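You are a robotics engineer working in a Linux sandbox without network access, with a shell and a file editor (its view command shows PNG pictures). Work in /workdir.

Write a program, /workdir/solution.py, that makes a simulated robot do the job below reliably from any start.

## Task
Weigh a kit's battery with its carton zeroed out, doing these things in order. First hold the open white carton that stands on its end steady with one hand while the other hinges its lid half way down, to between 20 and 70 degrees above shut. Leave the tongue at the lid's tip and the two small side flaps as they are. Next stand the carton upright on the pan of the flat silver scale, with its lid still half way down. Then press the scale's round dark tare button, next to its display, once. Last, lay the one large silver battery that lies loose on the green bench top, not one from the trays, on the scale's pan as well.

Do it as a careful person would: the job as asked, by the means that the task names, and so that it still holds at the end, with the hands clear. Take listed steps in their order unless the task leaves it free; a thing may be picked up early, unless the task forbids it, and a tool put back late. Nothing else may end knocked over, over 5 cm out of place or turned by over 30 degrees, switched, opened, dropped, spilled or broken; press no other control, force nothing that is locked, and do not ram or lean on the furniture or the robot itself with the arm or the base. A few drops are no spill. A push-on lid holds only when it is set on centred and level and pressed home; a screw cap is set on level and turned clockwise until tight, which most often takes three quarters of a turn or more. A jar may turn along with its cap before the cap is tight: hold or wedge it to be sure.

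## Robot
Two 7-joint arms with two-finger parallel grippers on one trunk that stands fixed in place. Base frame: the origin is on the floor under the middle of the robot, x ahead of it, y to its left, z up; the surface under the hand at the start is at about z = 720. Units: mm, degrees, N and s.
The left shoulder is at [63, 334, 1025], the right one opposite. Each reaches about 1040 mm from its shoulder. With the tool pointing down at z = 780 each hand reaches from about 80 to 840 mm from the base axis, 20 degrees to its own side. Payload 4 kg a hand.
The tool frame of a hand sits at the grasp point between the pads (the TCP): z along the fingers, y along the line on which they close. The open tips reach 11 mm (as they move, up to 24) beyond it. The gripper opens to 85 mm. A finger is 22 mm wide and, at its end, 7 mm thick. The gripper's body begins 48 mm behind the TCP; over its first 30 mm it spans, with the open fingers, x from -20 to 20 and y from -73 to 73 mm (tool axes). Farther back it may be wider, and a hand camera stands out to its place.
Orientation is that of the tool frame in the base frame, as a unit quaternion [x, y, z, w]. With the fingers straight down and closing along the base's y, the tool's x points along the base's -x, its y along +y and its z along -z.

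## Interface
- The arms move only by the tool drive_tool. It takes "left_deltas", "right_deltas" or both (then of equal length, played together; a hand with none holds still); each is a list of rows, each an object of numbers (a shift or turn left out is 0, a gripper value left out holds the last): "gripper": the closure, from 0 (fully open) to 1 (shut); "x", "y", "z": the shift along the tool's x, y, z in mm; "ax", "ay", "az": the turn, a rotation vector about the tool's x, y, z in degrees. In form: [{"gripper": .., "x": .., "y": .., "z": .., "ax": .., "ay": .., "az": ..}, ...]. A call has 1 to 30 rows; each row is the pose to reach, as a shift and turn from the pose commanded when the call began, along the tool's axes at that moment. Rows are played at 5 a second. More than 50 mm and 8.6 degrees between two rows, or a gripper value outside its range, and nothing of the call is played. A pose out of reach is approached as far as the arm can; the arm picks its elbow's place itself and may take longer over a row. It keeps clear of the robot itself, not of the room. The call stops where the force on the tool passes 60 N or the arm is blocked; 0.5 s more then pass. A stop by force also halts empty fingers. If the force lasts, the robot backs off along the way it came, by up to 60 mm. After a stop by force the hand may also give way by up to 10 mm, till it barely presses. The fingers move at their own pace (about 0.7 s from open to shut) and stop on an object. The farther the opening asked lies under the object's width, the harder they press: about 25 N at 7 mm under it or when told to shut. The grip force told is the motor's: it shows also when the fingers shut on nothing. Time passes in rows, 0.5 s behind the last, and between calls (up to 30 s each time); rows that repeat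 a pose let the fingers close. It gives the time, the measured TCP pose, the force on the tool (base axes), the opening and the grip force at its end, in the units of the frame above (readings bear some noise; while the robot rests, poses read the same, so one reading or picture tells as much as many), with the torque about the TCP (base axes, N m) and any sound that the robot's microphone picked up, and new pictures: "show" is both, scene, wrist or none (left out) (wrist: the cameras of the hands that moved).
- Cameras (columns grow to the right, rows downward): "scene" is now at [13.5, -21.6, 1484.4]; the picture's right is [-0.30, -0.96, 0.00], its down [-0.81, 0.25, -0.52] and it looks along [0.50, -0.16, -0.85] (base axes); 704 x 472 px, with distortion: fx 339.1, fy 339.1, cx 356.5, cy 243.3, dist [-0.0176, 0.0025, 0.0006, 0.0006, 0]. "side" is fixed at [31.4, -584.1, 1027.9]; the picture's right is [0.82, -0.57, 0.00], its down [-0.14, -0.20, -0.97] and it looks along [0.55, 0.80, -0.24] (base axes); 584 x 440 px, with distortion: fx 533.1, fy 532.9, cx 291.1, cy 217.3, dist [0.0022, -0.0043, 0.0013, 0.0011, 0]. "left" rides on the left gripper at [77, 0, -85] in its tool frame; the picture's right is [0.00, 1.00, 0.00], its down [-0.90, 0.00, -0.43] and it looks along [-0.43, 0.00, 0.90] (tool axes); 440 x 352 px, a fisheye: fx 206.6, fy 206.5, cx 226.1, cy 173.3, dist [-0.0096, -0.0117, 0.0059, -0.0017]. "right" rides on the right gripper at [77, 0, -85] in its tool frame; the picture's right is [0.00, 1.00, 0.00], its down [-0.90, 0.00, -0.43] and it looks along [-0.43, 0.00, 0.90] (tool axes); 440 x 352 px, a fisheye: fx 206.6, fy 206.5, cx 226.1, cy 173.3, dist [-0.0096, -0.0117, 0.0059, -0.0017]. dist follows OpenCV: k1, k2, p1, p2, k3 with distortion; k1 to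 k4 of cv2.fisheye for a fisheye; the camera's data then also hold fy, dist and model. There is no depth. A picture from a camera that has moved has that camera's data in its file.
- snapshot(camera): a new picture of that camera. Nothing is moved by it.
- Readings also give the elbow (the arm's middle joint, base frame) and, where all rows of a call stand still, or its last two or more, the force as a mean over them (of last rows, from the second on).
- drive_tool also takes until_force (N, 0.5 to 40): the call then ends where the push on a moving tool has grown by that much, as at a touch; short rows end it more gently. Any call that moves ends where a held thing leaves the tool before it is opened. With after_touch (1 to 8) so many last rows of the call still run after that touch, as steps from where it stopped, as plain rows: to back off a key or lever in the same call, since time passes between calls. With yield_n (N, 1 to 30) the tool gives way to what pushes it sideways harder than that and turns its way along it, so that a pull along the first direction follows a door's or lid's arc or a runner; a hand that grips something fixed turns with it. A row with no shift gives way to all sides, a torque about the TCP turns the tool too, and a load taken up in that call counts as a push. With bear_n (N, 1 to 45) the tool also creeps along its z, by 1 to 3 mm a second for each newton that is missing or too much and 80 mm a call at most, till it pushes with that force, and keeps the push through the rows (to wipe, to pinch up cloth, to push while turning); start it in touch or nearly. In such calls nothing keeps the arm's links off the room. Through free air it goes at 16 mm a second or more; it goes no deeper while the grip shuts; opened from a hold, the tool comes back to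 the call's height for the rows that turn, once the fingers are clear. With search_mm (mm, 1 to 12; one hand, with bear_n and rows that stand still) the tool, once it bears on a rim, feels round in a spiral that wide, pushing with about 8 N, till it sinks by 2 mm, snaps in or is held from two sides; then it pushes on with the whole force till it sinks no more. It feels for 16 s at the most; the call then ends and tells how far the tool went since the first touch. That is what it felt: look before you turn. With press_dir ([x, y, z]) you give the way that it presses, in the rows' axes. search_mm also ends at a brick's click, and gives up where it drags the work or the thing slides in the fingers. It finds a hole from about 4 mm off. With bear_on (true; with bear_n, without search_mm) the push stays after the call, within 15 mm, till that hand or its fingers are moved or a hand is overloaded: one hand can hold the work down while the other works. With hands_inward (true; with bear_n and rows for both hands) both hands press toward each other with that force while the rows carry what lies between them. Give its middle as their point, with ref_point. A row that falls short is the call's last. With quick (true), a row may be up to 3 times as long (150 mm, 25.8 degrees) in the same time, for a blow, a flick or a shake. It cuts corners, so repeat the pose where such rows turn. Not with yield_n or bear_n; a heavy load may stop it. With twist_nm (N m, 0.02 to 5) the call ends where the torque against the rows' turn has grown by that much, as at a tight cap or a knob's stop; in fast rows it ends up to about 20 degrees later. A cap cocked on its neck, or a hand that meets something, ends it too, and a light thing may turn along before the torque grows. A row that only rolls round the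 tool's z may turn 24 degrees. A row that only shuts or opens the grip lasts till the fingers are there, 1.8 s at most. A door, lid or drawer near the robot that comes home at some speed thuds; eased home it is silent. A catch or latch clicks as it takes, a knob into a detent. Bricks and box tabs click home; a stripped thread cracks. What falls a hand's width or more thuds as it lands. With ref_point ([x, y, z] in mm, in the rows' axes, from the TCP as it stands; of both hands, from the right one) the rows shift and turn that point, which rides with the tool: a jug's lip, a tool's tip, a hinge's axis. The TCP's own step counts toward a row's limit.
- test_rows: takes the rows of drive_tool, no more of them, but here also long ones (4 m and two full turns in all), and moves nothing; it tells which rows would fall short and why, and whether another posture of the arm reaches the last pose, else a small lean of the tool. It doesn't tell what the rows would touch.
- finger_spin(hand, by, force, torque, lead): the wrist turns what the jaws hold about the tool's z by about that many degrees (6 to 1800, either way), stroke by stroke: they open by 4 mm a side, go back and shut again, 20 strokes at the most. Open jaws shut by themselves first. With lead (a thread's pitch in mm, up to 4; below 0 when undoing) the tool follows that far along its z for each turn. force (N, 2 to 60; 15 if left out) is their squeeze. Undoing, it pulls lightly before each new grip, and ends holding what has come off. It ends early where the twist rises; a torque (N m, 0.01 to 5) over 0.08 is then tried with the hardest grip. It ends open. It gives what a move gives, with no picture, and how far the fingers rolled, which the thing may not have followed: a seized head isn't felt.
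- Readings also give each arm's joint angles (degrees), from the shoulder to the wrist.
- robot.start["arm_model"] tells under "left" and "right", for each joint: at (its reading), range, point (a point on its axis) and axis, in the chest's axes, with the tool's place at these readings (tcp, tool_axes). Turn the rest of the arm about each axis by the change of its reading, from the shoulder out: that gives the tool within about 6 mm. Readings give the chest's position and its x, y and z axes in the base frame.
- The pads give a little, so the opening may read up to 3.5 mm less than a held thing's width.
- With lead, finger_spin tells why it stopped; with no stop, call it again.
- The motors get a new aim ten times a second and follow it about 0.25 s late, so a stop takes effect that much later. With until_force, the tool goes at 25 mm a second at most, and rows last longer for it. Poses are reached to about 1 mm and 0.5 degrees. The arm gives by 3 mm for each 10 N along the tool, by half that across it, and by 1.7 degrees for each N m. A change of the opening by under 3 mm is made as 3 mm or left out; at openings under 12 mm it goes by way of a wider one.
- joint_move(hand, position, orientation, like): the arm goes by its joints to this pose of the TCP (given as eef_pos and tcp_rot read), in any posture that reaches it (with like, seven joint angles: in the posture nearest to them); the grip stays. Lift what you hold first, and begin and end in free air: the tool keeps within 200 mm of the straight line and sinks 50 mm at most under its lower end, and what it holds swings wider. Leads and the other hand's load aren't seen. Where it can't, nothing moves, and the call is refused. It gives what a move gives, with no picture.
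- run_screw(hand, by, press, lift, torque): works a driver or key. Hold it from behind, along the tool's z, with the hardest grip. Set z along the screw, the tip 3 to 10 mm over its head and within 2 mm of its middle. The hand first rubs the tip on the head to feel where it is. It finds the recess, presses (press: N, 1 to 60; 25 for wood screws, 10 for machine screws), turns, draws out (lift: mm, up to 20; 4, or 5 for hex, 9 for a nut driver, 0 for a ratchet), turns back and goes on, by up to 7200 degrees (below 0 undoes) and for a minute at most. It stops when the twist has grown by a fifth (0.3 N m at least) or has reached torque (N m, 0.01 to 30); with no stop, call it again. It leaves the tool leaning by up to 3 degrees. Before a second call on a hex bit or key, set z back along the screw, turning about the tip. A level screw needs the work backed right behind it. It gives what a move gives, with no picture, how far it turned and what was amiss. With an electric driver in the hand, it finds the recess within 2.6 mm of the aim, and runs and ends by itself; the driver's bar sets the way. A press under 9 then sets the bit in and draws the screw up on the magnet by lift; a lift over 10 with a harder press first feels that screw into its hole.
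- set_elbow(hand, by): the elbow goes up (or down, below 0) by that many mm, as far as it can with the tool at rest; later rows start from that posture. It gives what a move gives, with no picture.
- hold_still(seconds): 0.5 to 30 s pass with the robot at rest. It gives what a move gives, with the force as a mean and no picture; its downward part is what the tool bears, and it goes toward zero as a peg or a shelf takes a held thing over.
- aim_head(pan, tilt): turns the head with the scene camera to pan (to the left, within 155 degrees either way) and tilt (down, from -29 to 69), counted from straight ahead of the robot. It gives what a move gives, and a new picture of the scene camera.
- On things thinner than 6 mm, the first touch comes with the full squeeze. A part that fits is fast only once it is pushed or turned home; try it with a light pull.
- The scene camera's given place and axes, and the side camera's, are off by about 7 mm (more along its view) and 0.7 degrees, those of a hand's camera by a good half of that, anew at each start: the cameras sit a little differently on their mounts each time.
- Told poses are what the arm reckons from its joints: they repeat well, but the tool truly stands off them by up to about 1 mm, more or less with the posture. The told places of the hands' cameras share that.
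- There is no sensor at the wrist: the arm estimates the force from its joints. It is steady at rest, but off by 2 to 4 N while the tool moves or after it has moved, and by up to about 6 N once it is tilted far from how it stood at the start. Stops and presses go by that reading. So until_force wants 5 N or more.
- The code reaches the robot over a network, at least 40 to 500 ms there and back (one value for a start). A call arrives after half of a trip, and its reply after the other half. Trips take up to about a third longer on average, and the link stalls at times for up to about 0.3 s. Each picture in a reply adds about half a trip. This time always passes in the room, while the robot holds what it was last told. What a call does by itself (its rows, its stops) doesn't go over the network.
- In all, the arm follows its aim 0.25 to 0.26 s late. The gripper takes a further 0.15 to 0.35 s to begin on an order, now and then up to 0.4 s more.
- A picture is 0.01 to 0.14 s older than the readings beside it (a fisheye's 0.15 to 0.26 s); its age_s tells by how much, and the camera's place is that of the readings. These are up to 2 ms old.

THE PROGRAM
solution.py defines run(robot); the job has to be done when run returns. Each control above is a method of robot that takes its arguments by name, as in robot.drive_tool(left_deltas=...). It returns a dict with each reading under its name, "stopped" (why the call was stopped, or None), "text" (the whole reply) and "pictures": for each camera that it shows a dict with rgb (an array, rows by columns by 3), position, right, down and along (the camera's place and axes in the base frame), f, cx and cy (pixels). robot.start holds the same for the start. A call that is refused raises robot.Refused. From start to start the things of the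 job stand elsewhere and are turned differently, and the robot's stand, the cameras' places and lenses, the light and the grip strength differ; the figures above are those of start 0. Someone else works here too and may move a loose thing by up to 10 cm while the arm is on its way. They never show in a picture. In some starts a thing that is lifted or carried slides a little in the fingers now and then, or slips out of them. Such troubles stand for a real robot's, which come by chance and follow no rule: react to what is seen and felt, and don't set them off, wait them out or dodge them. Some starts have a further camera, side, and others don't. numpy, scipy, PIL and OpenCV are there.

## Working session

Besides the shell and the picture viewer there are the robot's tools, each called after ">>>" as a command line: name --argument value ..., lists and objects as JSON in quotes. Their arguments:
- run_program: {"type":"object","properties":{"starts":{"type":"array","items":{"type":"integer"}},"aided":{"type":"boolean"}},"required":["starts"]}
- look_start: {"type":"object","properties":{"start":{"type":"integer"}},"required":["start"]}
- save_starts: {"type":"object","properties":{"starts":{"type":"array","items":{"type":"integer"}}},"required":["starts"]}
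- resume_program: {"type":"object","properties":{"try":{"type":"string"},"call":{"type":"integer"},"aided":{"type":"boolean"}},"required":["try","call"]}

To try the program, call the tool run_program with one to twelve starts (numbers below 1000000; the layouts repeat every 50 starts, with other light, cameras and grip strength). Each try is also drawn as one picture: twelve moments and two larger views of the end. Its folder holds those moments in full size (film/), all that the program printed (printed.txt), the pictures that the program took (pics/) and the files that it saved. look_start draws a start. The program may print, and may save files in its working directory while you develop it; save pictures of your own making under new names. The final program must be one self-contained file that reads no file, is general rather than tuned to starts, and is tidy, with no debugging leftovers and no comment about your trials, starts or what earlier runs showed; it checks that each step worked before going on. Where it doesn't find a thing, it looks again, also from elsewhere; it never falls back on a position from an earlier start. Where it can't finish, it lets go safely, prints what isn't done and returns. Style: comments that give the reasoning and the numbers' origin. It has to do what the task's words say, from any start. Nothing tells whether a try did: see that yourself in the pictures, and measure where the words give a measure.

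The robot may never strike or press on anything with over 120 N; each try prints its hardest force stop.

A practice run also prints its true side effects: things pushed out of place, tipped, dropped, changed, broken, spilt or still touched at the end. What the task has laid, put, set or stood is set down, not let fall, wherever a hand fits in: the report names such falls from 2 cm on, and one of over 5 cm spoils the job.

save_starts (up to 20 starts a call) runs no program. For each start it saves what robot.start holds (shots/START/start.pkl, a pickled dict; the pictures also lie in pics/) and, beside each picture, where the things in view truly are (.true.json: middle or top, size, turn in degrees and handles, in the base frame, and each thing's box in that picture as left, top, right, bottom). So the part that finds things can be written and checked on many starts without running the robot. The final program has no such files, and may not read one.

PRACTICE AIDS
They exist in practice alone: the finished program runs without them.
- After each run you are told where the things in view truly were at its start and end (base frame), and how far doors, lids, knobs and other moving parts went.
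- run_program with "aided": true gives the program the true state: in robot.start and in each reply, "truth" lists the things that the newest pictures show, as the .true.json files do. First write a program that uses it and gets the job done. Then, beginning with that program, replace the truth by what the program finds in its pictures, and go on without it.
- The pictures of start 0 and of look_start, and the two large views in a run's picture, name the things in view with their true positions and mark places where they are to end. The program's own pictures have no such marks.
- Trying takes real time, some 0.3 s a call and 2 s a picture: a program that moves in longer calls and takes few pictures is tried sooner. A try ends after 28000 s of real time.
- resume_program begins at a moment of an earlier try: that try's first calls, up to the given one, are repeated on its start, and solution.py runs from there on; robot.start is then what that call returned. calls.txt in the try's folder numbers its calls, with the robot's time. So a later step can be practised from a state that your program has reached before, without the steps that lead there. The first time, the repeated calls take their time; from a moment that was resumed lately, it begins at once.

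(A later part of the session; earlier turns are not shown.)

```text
truly, at the start (base frame, mm): bar-marked carton middle [415.0, 145.0, 769.0], turned 97.0 degrees; bar-marked carton lid middle [399.0, 143.0, 827.0], turned to 118.0 degrees (shut 0.0, open 150.0); packing scale pan top [618.0, 180.0, 738.0], turned -90.0 degrees; packing scale tare button middle [514.0, 125.0, 739.0], slid to -0.0 (shut 0.0, open 2.0); large battery middle [255.0, -132.0, 724.0], turned -116.0 degrees; bar-marked carton seam-side flap middle [417.0, 113.0, 824.0], turned to 100.0 degrees (shut 0.0, open 120.0); bar-marked carton tongue middle [392.0, 142.0, 841.0], turned to 106.0 degrees (shut 18.0, open 108.0); bar-marked carton plain-side flap middle [409.0, 177.0, 824.0], turned to 100.0 degrees (shut 0.0, open 120.0); rubber stamp middle [530.0, 20.0, 759.0], turned 95.0 degrees; sealed kit carton middle [530.0, 400.0, 731.0], turned 170.0 degrees; kit tub lid middle [560.0, -285.0, 826.0], turned 90.0 degrees; ink pad middle [580.0, -100.0, 728.0], turned 90.0 degrees; packing scale middle [600.0, 180.0, 729.0], turned -90.0 degrees; sealed kit carton middle [520.0, 530.0, 731.0], turned -175.0 degrees; clear kit tub middle [560.0, -285.0, 770.0], turned 90.0 degrees
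truly, at the end (base frame, mm): bar-marked carton middle [661.0, 204.0, 787.0], turned 83.0 degrees; bar-marked carton lid middle [656.0, 205.0, 843.0], turned to 48.1 degrees (shut 0.0, open 150.0); packing scale pan top [618.0, 180.0, 738.0], turned -90.0 degrees; packing scale tare button middle [514.0, 125.0, 739.0], slid to -0.0 (shut 0.0, open 2.0); large battery middle [592.0, 165.0, 742.0], turned 60.0 degrees; kit tub lid middle [560.0, -285.0, 826.0], turned 90.0 degrees; clear kit tub middle [560.0, -285.0, 770.0], turned 90.0 degrees; sealed kit carton middle [530.0, 400.0, 731.0], turned 170.0 degrees; bar-marked carton tongue middle [667.0, 204.0, 855.0], turned to 106.2 degrees (shut 18.0, open 108.0); bar-marked carton seam-side flap middle [655.0, 173.0, 842.0], turned to 99.0 degrees (shut 0.0, open 120.0); sealed kit carton middle [520.0, 530.0, 731.0], turned -175.0 degrees; ink pad middle [580.0, -100.0, 728.0], turned 90.0 degrees; packing scale middle [600.0, 180.0, 729.0], turned -90.0 degrees; rubber stamp middle [530.0, 20.0, 759.0], turned 95.0 degrees; tape dispenser middle [740.0, -290.0, 756.0], turned 114.0 degrees; black parts bag middle [718.0, 481.0, 742.0]
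truly, parts that move: bar-marked carton lid turns from 0 (shut) to 150 (open) degrees: 118 at the start, 45.7 to 118 on the way, 48.1 at the end; packing scale tare button slides from 0 (shut) to 2 (open) mm: -0 at the start, -0 to -0 on the way, -0 at the end; bar-marked carton seam-side flap turns from 0 (shut) to 120 (open) degrees: 100 at the start, 99 to 100 on the way, 99 at the end; bar-marked carton tongue turns from 18 (shut) to 108 (open) degrees: 106 at the start, 106 to 106.2 on the way, 106.2 at the end; bar-marked carton plain-side flap turns from 0 (shut) to 120 (open) degrees: 100 at the start, 99.1 to 100 on the way, 99.1 at the end; tester power switch slides from 0 (shut) to 12 (open) mm: -0 at the start, -0 to -0 on the way, -0 at the end
Done: the carton stands on the pan with its lid at about 48 degrees, the scale is tared and the battery lies on the pan.

start 229: the program ran to its end; ended at 375 s after 214 calls; force stops 0; side effects: none; picture: runs/027_start229/film.png
truly, at the start (base frame, mm): bar-marked carton middle [449.0, 39.0, 769.0], turned -176.0 degrees; bar-marked carton lid middle [450.0, 23.0, 827.0], turned to 118.0 degrees (shut 0.0, open 150.0); packing scale pan top [668.0, 80.0, 738.0], turned -90.0 degrees; packing scale tare button middle [564.0, 25.0, 739.0], slid to -0.0 (shut 0.0, open 2.0); large battery middle [490.0, -76.0, 724.0], turned -75.0 degrees; bar-marked carton tongue middle [451.0, 16.0, 841.0], turned to 106.0 degrees (shut 18.0, open 108.0); bar-marked carton seam-side flap middle [481.0, 39.0, 824.0], turned to 100.0 degrees (shut 0.0, open 120.0); rubber stamp middle [580.0, -80.0, 759.0], turned 95.0 degrees; kit tub lid middle [610.0, -385.0, 826.0], turned 90.0 degrees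; sealed kit carton middle [580.0, 300.0, 731.0], turned 170.0 degrees; ink pad middle [630.0, -200.0, 728.0], turned 90.0 degrees; clear kit tub middle [610.0, -385.0, 770.0], turned 90.0 degrees; packing scale middle [650.0, 80.0, 729.0], turned -90.0 degrees; sealed kit carton middle [570.0, 430.0, 731.0], turned -175.0 degrees; parts scoop middle [770.0, -65.0, 741.0], turned -175.0 degrees; lot card middle [800.0, -200.0, 720.0], turned 99.0 degrees
truly, at the end (base frame, mm): bar-marked carton middle [694.0, 109.0, 787.0], turned -146.0 degrees; bar-marked carton lid middle [696.0, 106.0, 843.0], turned to 45.4 degrees (shut 0.0, open 150.0); packing scale pan top [668.0, 80.0, 738.0], turned -90.0 degrees; packing scale tare button middle [564.0, 25.0, 739.0], slid to -0.0 (shut 0.0, open 2.0); large battery middle [619.0, 60.0, 742.0], turned 90.0 degrees; bar-marked carton tongue middle [690.0, 115.0, 854.0], turned to 106.2 degrees (shut 18.0, open 108.0); rubber stamp middle [580.0, -80.0, 759.0], turned 95.0 degrees; sealed kit carton middle [580.0, 300.0, 731.0], turned 170.0 degrees; bar-marked carton seam-side flap middle [722.0, 125.0, 842.0], turned to 99.2 degrees (shut 0.0, open 120.0); kit tub lid middle [610.0, -385.0, 826.0], turned 90.0 degrees; ink pad middle [630.0, -200.0, 728.0], turned 90.0 degrees; sealed kit carton middle [570.0, 430.0, 731.0], turned -175.0 degrees; clear kit tub middle [610.0, -385.0, 770.0], turned 90.0 degrees; packing scale middle [650.0, 80.0, 729.0], turned -90.0 degrees; black parts bag middle [768.0, 381.0, 742.0]; parts scoop middle [770.0, -65.0, 741.0], turned -175.0 degrees
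truly, parts that move: bar-marked carton lid turns from 0 (shut) to 150 (open) degrees: 118 at the start, 43.3 to 118 on the way, 45.4 at the end; packing scale tare button slides from 0 (shut) to 2 (open) mm: -0 at the start, -0 to -0 on the way, -0 at the end; bar-marked carton tongue turns from 18 (shut) to 108 (open) degrees: 106 at the start, 106 to 106.2 on the way, 106.2 at the end; bar-marked carton seam-side flap turns from 0 (shut) to 120 (open) degrees: 100 at the start, 99.2 to 100 on the way, 99.2 at the end; tester power switch slides from 0 (shut) to 12 (open) mm: -0 at the start, -0 to -0 on the way, -0 at the end; test key slides from 0 (shut) to 4 (open) mm: -0 at the start, -0 to -0 on the way, -0 at the end; bar-marked carton plain-side flap turns from 0 (shut) to 120 (open) degrees: 100 at the start, 99.2 to 100 on the way, 99.2 at the end; add key slides from 0 (shut) to 4 (open) mm: -0 at the start, -0 to -0 on the way, -0 at the end
Trouble: the battery is not where it was.
Trouble: the battery slipped out of the fingers.
Done: the carton stands on the pan with its lid at about 39 degrees, the scale is tared and the battery lies on the pan.

start 233: the program ran to its end; ended at 314 s after 192 calls; force stops 0; side effects: none; picture: runs/027_start233/film.png
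truly, at the start (base frame, mm): bar-marked carton middle [485.0, 70.0, 769.0], turned -165.0 degrees; bar-marked carton lid middle [489.0, 55.0, 827.0], turned to 118.0 degrees (shut 0.0, open 150.0); packing scale pan top [668.0, 130.0, 738.0], turned -90.0 degrees; packing scale tare button middle [564.0, 75.0, 739.0], slid to -0.0 (shut 0.0, open 2.0); large battery middle [393.0, -308.0, 724.0], turned 44.0 degrees; bar-marked carton seam-side flap middle [517.0, 76.0, 824.0], turned to 100.0 degrees (shut 0.0, open 120.0); bar-marked carton tongue middle [491.0, 48.0, 841.0], turned to 106.0 degrees (shut 18.0, open 108.0); bar-marked carton plain-side flap middle [454.0, 60.0, 824.0], turned to 100.0 degrees (shut 0.0, open 120.0); kit tub lid middle [610.0, -335.0, 826.0], turned 90.0 degrees; sealed kit carton middle [580.0, 350.0, 731.0], turned 170.0 degrees; clear kit tub middle [610.0, -335.0, 770.0], turned 90.0 degrees; rubber stamp middle [580.0, -30.0, 759.0], turned 95.0 degrees; ink pad middle [630.0, -150.0, 728.0], turned 90.0 degrees; packing scale middle [650.0, 130.0, 729.0], turned -90.0 degrees; sealed kit carton middle [570.0, 480.0, 731.0], turned -175.0 degrees; black parts bag middle [768.0, 431.0, 742.0]
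truly, at the end (base frame, mm): bar-marked carton middle [699.0, 167.0, 787.0], turned -165.0 degrees; bar-marked carton lid middle [700.0, 163.0, 843.0], turned to 45.8 degrees (shut 0.0, open 150.0); packing scale pan top [668.0, 130.0, 738.0], turned -90.0 degrees; packing scale tare button middle [564.0, 75.0, 739.0], slid to -0.0 (shut 0.0, open 2.0); large battery middle [632.0, 118.0, 742.0], turned 90.0 degrees; kit tub lid middle [610.0, -335.0, 826.0], turned 90.0 degrees; sealed kit carton middle [580.0, 350.0, 731.0], turned 170.0 degrees; clear kit tub middle [610.0, -335.0, 770.0], turned 90.0 degrees; sealed kit carton middle [570.0, 480.0, 731.0], turned -175.0 degrees; bar-marked carton plain-side flap middle [668.0, 156.0, 842.0], turned to 99.2 degrees (shut 0.0, open 120.0); bar-marked carton tongue middle [697.0, 173.0, 854.0], turned to 106.1 degrees (shut 18.0, open 108.0); rubber stamp middle [580.0, -30.0, 759.0], turned 95.0 degrees; ink pad middle [630.0, -150.0, 728.0], turned 90.0 degrees; tester power switch middle [405.0, 647.0, 768.0], slid to -0.0 (shut 0.0, open 12.0); packing scale middle [650.0, 130.0, 729.0], turned -90.0 degrees; test key middle [404.0, 702.0, 765.0], slid to -0.0 (shut 0.0, open 4.0)
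truly, parts that move: bar-marked carton lid turns from 0 (shut) to 150 (open) degrees: 118 at the start, 43.9 to 118 on the way, 45.8 at the end; packing scale tare button slides from 0 (shut) to 2 (open) mm: -0 at the start, -0 to -0 on the way, -0 at the end; bar-marked carton seam-side flap turns from 0 (shut) to 120 (open) degrees: 100 at the start, 99.2 to 100 on the way, 99.2 at the end; bar-marked carton tongue turns from 18 (shut) to 108 (open) degrees: 106 at the start, 106 to 106.1 on the way, 106.1 at the end; bar-marked carton plain-side flap turns from 0 (shut) to 120 (open) degrees: 100 at the start, 99.2 to 100 on the way, 99.2 at the end; tester power switch slides from 0 (shut) to 12 (open) mm: -0 at the start, -0 to -0 on the way, -0 at the end; test key slides from 0 (shut) to 4 (open) mm: -0 at the start, -0 to -0 on the way, -0 at the end; add key slides from 0 (shut) to 4 (open) mm: -0 at the start, -0 to -0 on the way, -0 at the end
Done: the carton stands on the pan with its lid at about 44 degrees, the scale is tared and the battery lies on the pan.

start 236: the program ran to its end; ended at 270 s after 169 calls; force stops 0; side effects: none; picture: runs/027_start236/film.png
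truly, at the start (base frame, mm): bar-marked carton middle [489.0, 30.0, 769.0], turned -1.0 degrees; bar-marked carton lid middle [489.0, 46.0, 827.0], turned to 118.0 degrees (shut 0.0, open 150.0); packing scale pan top [668.0, 180.0, 738.0], turned -90.0 degrees; packing scale tare button middle [564.0, 125.0, 739.0], slid to -0.0 (shut 0.0, open 2.0); large battery middle [328.0, -161.0, 724.0], turned 67.0 degrees; bar-marked carton tongue middle [489.0, 53.0, 841.0], turned to 106.0 degrees (shut 18.0, open 108.0); kit tub lid middle [610.0, -285.0, 826.0], turned 90.0 degrees; bar-marked carton seam-side flap middle [457.0, 32.0, 824.0], turned to 100.0 degrees (shut 0.0, open 120.0); bar-marked carton plain-side flap middle [521.0, 32.0, 824.0], turned to 100.0 degrees (shut 0.0, open 120.0); clear kit tub middle [610.0, -285.0, 770.0], turned 90.0 degrees; packing scale middle [650.0, 180.0, 729.0], turned -90.0 degrees; sealed kit carton middle [580.0, 400.0, 731.0], turned 170.0 degrees; rubber stamp middle [580.0, 20.0, 759.0], turned 95.0 degrees; ink pad middle [630.0, -100.0, 728.0], turned 90.0 degrees; sealed kit carton middle [570.0, 530.0, 731.0], turned -175.0 degrees; tape dispenser middle [790.0, -290.0, 756.0], turned 114.0 degrees
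truly, at the end (base frame, mm): bar-marked carton middle [691.0, 216.0, 787.0], turned 26.0 degrees; bar-marked carton lid middle [690.0, 220.0, 843.0], turned to 47.8 degrees (shut 0.0, open 150.0); packing scale pan top [668.0, 180.0, 738.0], turned -90.0 degrees; packing scale tare button middle [564.0, 125.0, 739.0], slid to -0.0 (shut 0.0, open 2.0); large battery middle [627.0, 169.0, 742.0], turned 91.0 degrees; kit tub lid middle [610.0, -285.0, 826.0], turned 90.0 degrees; clear kit tub middle [610.0, -285.0, 770.0], turned 90.0 degrees; sealed kit carton middle [580.0, 400.0, 731.0], turned 170.0 degrees; bar-marked carton seam-side flap middle [662.0, 203.0, 842.0], turned to 99.0 degrees (shut 0.0, open 120.0); bar-marked carton tongue middle [694.0, 210.0, 855.0], turned to 106.2 degrees (shut 18.0, open 108.0); bar-marked carton plain-side flap middle [719.0, 232.0, 842.0], turned to 99.0 degrees (shut 0.0, open 120.0); sealed kit carton middle [570.0, 530.0, 731.0], turned -175.0 degrees; ink pad middle [630.0, -100.0, 728.0], turned 90.0 degrees; packing scale middle [650.0, 180.0, 729.0], turned -90.0 degrees; rubber stamp middle [580.0, 20.0, 759.0], turned 95.0 degrees; tester power switch middle [405.0, 697.0, 768.0], slid to -0.0 (shut 0.0, open 12.0)
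truly, parts that move: bar-marked carton lid turns from 0 (shut) to 150 (open) degrees: 118 at the start, 45.2 to 118 on the way, 47.8 at the end; packing scale tare button slides from 0 (shut) to 2 (open) mm: -0 at the start, -0 to -0 on the way, -0 at the end; bar-marked carton tongue turns from 18 (shut) to 108 (open) degrees: 106 at the start, 106 to 106.2 on the way, 106.2 at the end; bar-marked carton seam-side flap turns from 0 (shut) to 120 (open) degrees: 100 at the start, 99 to 100 on the way, 99 at the end; bar-marked carton plain-side flap turns from 0 (shut) to 120 (open) degrees: 100 at the start, 99 to 100 on the way, 99 at the end; tester power switch slides from 0 (shut) to 12 (open) mm: -0 at the start, -0 to -0 on the way, -0 at the end; test key slides from 0 (shut) to 4 (open) mm: -0 at the start, -0 to -0 on the way, -0 at the end
Done: the carton stands on the pan with its lid at about 45 degrees, the scale is tared and the battery lies on the pan.

start 243: the program ran to its end; ended at 317 s after 207 calls; force stops 0; side effects: none; picture: runs/027_start243/film.png
truly, at the start (base frame, mm): bar-marked carton middle [374.0, 59.0, 769.0], turned 115.0 degrees; bar-marked carton lid middle [360.0, 53.0, 827.0], turned to 118.0 degrees (shut 0.0, open 150.0); packing scale pan top [618.0, 130.0, 738.0], turned -90.0 degrees; packing scale tare button middle [514.0, 75.0, 739.0], slid to -0.0 (shut 0.0, open 2.0); large battery middle [368.0, -328.0, 724.0], turned -124.0 degrees; kit tub lid middle [560.0, -335.0, 826.0], turned 90.0 degrees; clear kit tub middle [560.0, -335.0, 770.0], turned 90.0 degrees; ink pad middle [580.0, -150.0, 728.0], turned 90.0 degrees; rubber stamp middle [530.0, -30.0, 759.0], turned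 95.0 degrees; bar-marked carton seam-side flap middle [386.0, 29.0, 824.0], turned to 100.0 degrees (shut 0.0, open 120.0); bar-marked carton tongue middle [353.0, 49.0, 841.0], turned to 106.0 degrees (shut 18.0, open 108.0); bar-marked carton plain-side flap middle [359.0, 87.0, 824.0], turned to 100.0 degrees (shut 0.0, open 120.0); sealed kit carton middle [530.0, 350.0, 731.0], turned 170.0 degrees; tape dispenser middle [740.0, -340.0, 756.0], turned 114.0 degrees; lot card middle [750.0, -150.0, 720.0], turned 99.0 degrees; parts scoop middle [720.0, -15.0, 741.0], turned -175.0 degrees
truly, at the end (base frame, mm): bar-marked carton middle [644.0, 175.0, 787.0], turned -2.0 degrees; bar-marked carton lid middle [644.0, 179.0, 843.0], turned to 48.4 degrees (shut 0.0, open 150.0); packing scale pan top [618.0, 130.0, 738.0], turned -90.0 degrees; packing scale tare button middle [514.0, 75.0, 739.0], slid to -0.0 (shut 0.0, open 2.0); large battery middle [577.0, 117.0, 742.0], turned 90.0 degrees; kit tub lid middle [560.0, -335.0, 826.0], turned 90.0 degrees; sealed kit carton middle [530.0, 350.0, 731.0], turned 170.0 degrees; clear kit tub middle [560.0, -335.0, 770.0], turned 90.0 degrees; bar-marked carton seam-side flap middle [612.0, 178.0, 842.0], turned to 99.0 degrees (shut 0.0, open 120.0); bar-marked carton tongue middle [644.0, 169.0, 855.0], turned to 106.2 degrees (shut 18.0, open 108.0); sealed kit carton middle [520.0, 480.0, 731.0], turned -175.0 degrees; ink pad middle [580.0, -150.0, 728.0], turned 90.0 degrees; rubber stamp middle [530.0, -30.0, 759.0], turned 95.0 degrees; packing scale middle [600.0, 130.0, 729.0], turned -90.0 degrees; tester power switch middle [355.0, 647.0, 768.0], slid to -0.0 (shut 0.0, open 12.0); black parts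 bag middle [718.0, 431.0, 742.0]
truly, parts that move: bar-marked carton lid turns from 0 (shut) to 150 (open) degrees: 118 at the start, 44.4 to 118 on the way, 48.4 at the end; packing scale tare button slides from 0 (shut) to 2 (open) mm: -0 at the start, -0 to -0 on the way, -0 at the end; bar-marked carton seam-side flap turns from 0 (shut) to 120 (open) degrees: 100 at the start, 99 to 100 on the way, 99 at the end; bar-marked carton tongue turns from 18 (shut) to 108 (open) degrees: 106 at the start, 106 to 106.2 on the way, 106.2 at the end; bar-marked carton plain-side flap turns from 0 (shut) to 120 (open) degrees: 100 at the start, 99 to 100 on the way, 99 at the end; tester power switch slides from 0 (shut) to 12 (open) mm: -0 at the start, -0 to -0 on the way, -0 at the end; test key slides from 0 (shut) to 4 (open) mm: -0 at the start, -0 to -0 on the way, -0 at the end
Done: the carton stands on the pan with its lid at about 45 degrees, the scale is tared and the battery lies on the pan.

start 249: the program ran to its end; ended at 320 s after 190 calls; force stops 0; side effects: none; picture: runs/027_start249/film.png
truly, at the start (base frame, mm): bar-marked carton middle [504.0, 101.0, 769.0], turned -31.0 degrees; bar-marked carton lid middle [512.0, 114.0, 827.0], turned to 118.0 degrees (shut 0.0, open 150.0); packing scale pan top [768.0, 180.0, 738.0], turned -90.0 degrees; packing scale tare button middle [664.0, 125.0, 739.0], slid to -0.0 (shut 0.0, open 2.0); large battery middle [363.0, -161.0, 724.0], turned 76.0 degrees; bar-marked carton plain-side flap middle [532.0, 86.0, 824.0], turned to 100.0 degrees (shut 0.0, open 120.0); bar-marked carton tongue middle [516.0, 121.0, 841.0], turned to 106.0 degrees (shut 18.0, open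 108.0); bar-marked carton seam-side flap middle [478.0, 119.0, 824.0], turned to 100.0 degrees (shut 0.0, open 120.0); kit tub lid middle [710.0, -285.0, 826.0], turned 90.0 degrees; rubber stamp middle [680.0, 20.0, 759.0], turned 95.0 degrees; ink pad middle [730.0, -100.0, 728.0], turned 90.0 degrees; clear kit tub middle [710.0, -285.0, 770.0], turned 90.0 degrees; sealed kit carton middle [680.0, 400.0, 731.0], turned 170.0 degrees; sealed kit carton middle [670.0, 530.0, 731.0], turned -175.0 degrees; packing scale middle [750.0, 180.0, 729.0], turned -90.0 degrees
truly, at the end (base frame, mm): bar-marked carton middle [798.0, 204.0, 787.0], turned 59.0 degrees; bar-marked carton lid middle [795.0, 206.0, 843.0], turned to 44.6 degrees (shut 0.0, open 150.0); packing scale pan top [768.0, 180.0, 738.0], turned -90.0 degrees; packing scale tare button middle [664.0, 125.0, 739.0], slid to -0.0 (shut 0.0, open 2.0); large battery middle [739.0, 172.0, 742.0], turned 76.0 degrees; kit tub lid middle [710.0, -285.0, 826.0], turned 90.0 degrees; clear kit tub middle [710.0, -285.0, 770.0], turned 90.0 degrees; sealed kit carton middle [680.0, 400.0, 731.0], turned 170.0 degrees; sealed kit carton middle [670.0, 530.0, 731.0], turned -175.0 degrees; tester power switch middle [505.0, 697.0, 768.0], slid to -0.0 (shut 0.0, open 12.0); bar-marked carton tongue middle [804.0, 200.0, 854.0], turned to 106.2 degrees (shut 18.0, open 108.0)
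truly, parts that move: bar-marked carton lid turns from 0 (shut) to 150 (open) degrees: 118 at the start, 42.4 to 118 on the way, 44.6 at the end; packing scale tare button slides from 0 (shut) to 2 (open) mm: -0 at the start, -0 to -0 on the way, -0 at the end; bar-marked carton plain-side flap turns from 0 (shut) to 120 (open) degrees: 100 at the start, 99.1 to 100 on the way, 99.1 at the end; bar-marked carton tongue turns from 18 (shut) to 108 (open) degrees: 106 at the start, 106 to 106.2 on the way, 106.2 at the end; bar-marked carton seam-side flap turns from 0 (shut) to 120 (open) degrees: 100 at the start, 99.1 to 100 on the way, 99.1 at the end; tester power switch slides from 0 (shut) to 12 (open) mm: -0 at the start, -0 to -0 on the way, -0 at the end; test key slides from 0 (shut) to 4 (open) mm: -0 at the start, -0 to -0 on the way, -0 at the end
Done: the carton stands on the pan with its lid at about 42 degrees, the scale is tared and the battery lies on the pan.
```

```bash
cd /workdir; md5sum solution.py; ls runs | tail -15; cat runs/027_start206/printed.txt; cat runs/027_start206/calls.txt | head -150; ls runs/027_start206 runs/027_start206/pics | head -120
```

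```text
7e82ee07f66bae19ed98bac363154d79  solution.py
026_start24
026_start26
026_start51
027_start203
027_start206
027_start211
027_start213
027_start221
027_start225
027_start227
027_start229
027_start233
027_start236
027_start243
027_start249
Trouble: the fingers did not close on the carton (opening 25 mm).
Done: the carton stands on the pan with its lid at about 28 degrees, the scale is tared and the battery lies on the pan.
1 1.1 s drive_tool
2 1.4 s snapshot
3 2.9 s drive_tool
4 3.1 s snapshot
5 4.9 s aim_head
6 8.9 s joint_move
7 9.2 s test_rows
8 10.8 s drive_tool
9 11.0 s snapshot
10 11.4 s snapshot
11 11.9 s snapshot
12 33.9 s joint_move
13 35.8 s drive_tool
14 44.6 s joint_move
15 44.9 s snapshot
16 45.6 s test_rows
17 47.6 s drive_tool
18 47.9 s snapshot
19 48.6 s test_rows
20 50.1 s drive_tool
21 50.4 s snapshot
22 51.0 s test_rows
23 52.8 s drive_tool
24 53.1 s snapshot
25 55.6 s drive_tool
26 56.0 s snapshot
27 56.5 s snapshot
28 60.7 s drive_tool
29 68.2 s joint_move
30 68.4 s test_rows
31 70.3 s drive_tool
32 70.5 s test_rows
33 73.9 s drive_tool
34 74.2 s test_rows
35 79.6 s drive_tool
36 79.8 s test_rows
37 82.2 s drive_tool
38 82.5 s snapshot
39 90.3 s joint_move
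40 90.6 s snapshot
41 91.4 s test_rows
42 93.5 s drive_tool
43 93.8 s snapshot
44 94.7 s test_rows
45 97.2 s drive_tool
46 97.5 s snapshot
47 98.4 s test_rows
48 100.9 s drive_tool
49 101.2 s snapshot
50 102.2 s test_rows
51 104.6 s drive_tool
52 104.9 s snapshot
53 105.8 s test_rows
54 108.3 s drive_tool
55 108.5 s snapshot
56 109.6 s test_rows
57 112.1 s drive_tool
58 112.4 s snapshot
59 113.3 s test_rows
60 114.5 s drive_tool
61 114.8 s test_rows
62 117.3 s drive_tool
63 119.1 s drive_tool
64 119.4 s snapshot
65 120.0 s test_rows
66 121.6 s drive_tool
67 121.8 s snapshot
68 124.0 s drive_tool
69 124.3 s snapshot
70 124.9 s test_rows
71 127.0 s drive_tool
72 127.2 s snapshot
73 128.0 s test_rows
74 130.4 s drive_tool
75 130.7 s snapshot
76 131.5 s test_rows
77 133.1 s drive_tool
78 133.4 s test_rows
79 135.8 s drive_tool
80 137.6 s drive_tool
81 137.9 s snapshot
82 138.5 s test_rows
83 140.3 s drive_tool
84 140.5 s snapshot
85 143.1 s drive_tool
86 143.5 s snapshot
87 146.0 s drive_tool
88 148.8 s drive_tool
89 160.0 s joint_move
90 165.0 s joint_move
91 169.5 s joint_move
92 169.8 s snapshot
93 170.2 s snapshot
94 170.6 s snapshot
95 172.6 s test_rows
96 174.7 s drive_tool
97 175.8 s drive_tool
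98 184.3 s joint_move
99 184.6 s snapshot
100 185.2 s test_rows
101 187.2 s drive_tool
102 187.4 s snapshot
103 188.0 s test_rows
104 189.6 s drive_tool
105 189.8 s snapshot
106 190.4 s test_rows
107 192.2 s drive_tool
108 192.4 s snapshot
109 194.5 s drive_tool
110 194.8 s snapshot
111 195.2 s snapshot
112 196.8 s snapshot
113 197.3 s test_rows
114 199.4 s drive_tool
115 199.7 s snapshot
116 200.6 s test_rows
117 202.0 s drive_tool
118 202.2 s snapshot
119 203.1 s test_rows
120 204.5 s drive_tool
121 204.8 s snapshot
122 205.6 s test_rows
123 207.0 s drive_tool
124 207.3 s snapshot
125 208.2 s test_rows
126 209.7 s drive_tool
127 210.0 s snapshot
128 210.6 s test_rows
129 213.2 s drive_tool
130 213.5 s snapshot
131 214.1 s test_rows
132 216.6 s drive_tool
133 216.8 s snapshot
134 217.6 s test_rows
135 220.0 s drive_tool
136 220.4 s snapshot
137 221.0 s test_rows
138 223.4 s drive_tool
139 223.7 s snapshot
140 224.4 s snapshot
141 224.8 s snapshot
142 225.2 s snapshot
143 230.2 s test_rows
144 231.4 s drive_tool
145 231.7 s test_rows
146 234.9 s drive_tool
147 236.6 s drive_tool
148 236.9 s test_rows
149 238.9 s drive_tool
150 239.2 s snapshot
runs/027_start206:
calls.txt
film
film.png
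pics
printed.txt
solution.py

runs/027_start206/pics:
000_left.json
000_left.png
000_right.json
000_right.png
000_scene.json
000_scene.png
000_side.json
000_side.png
002_left.json
002_left.png
004_right.json
004_right.png
005_scene.json
005_scene.png
010_left.json
010_left.png
011_right.json
011_right.png
012_scene.json
012_scene.png
018_right.json
018_right.png
021_right.json
021_right.png
025_right.json
025_right.png
028_right.json
028_right.png
031_right.json
031_right.png
032_right.json
032_right.png
047_right.json
047_right.png
050_right.json
050_right.png
053_right.json
053_right.png
057_right.json
057_right.png
060_right.json
060_right.png
064_right.json
064_right.png
067_right.json
067_right.png
071_right.json
071_right.png
078_right.json
078_right.png
081_right.json
081_right.png
083_right.json
083_right.png
087_right.json
087_right.png
090_right.json
090_right.png
097_right.json
097_right.png
100_right.json
100_right.png
103_right.json
103_right.png
111_left.json
111_left.png
112_right.json
112_right.png
113_scene.json
113_scene.png
119_right.json
119_right.png
122_right.json
122_right.png
125_right.json
125_right.png
128_right.json
128_right.png
131_right.json
131_right.png
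132_right.json
132_right.png
133_right.json
133_right.png
136_right.json
136_right.png
139_right.json
139_right.png
142_right.json
142_right.png
146_right.json
146_right.png
149_right.json
149_right.png
152_right.json
152_right.png
156_right.json
156_right.png
159_right.json
159_right.png
162_right.json
162_right.png
163_left.json
163_left.png
164_right.json
164_right.png
165_scene.json
165_scene.png
174_right.json
174_right.png
175_right.json
```

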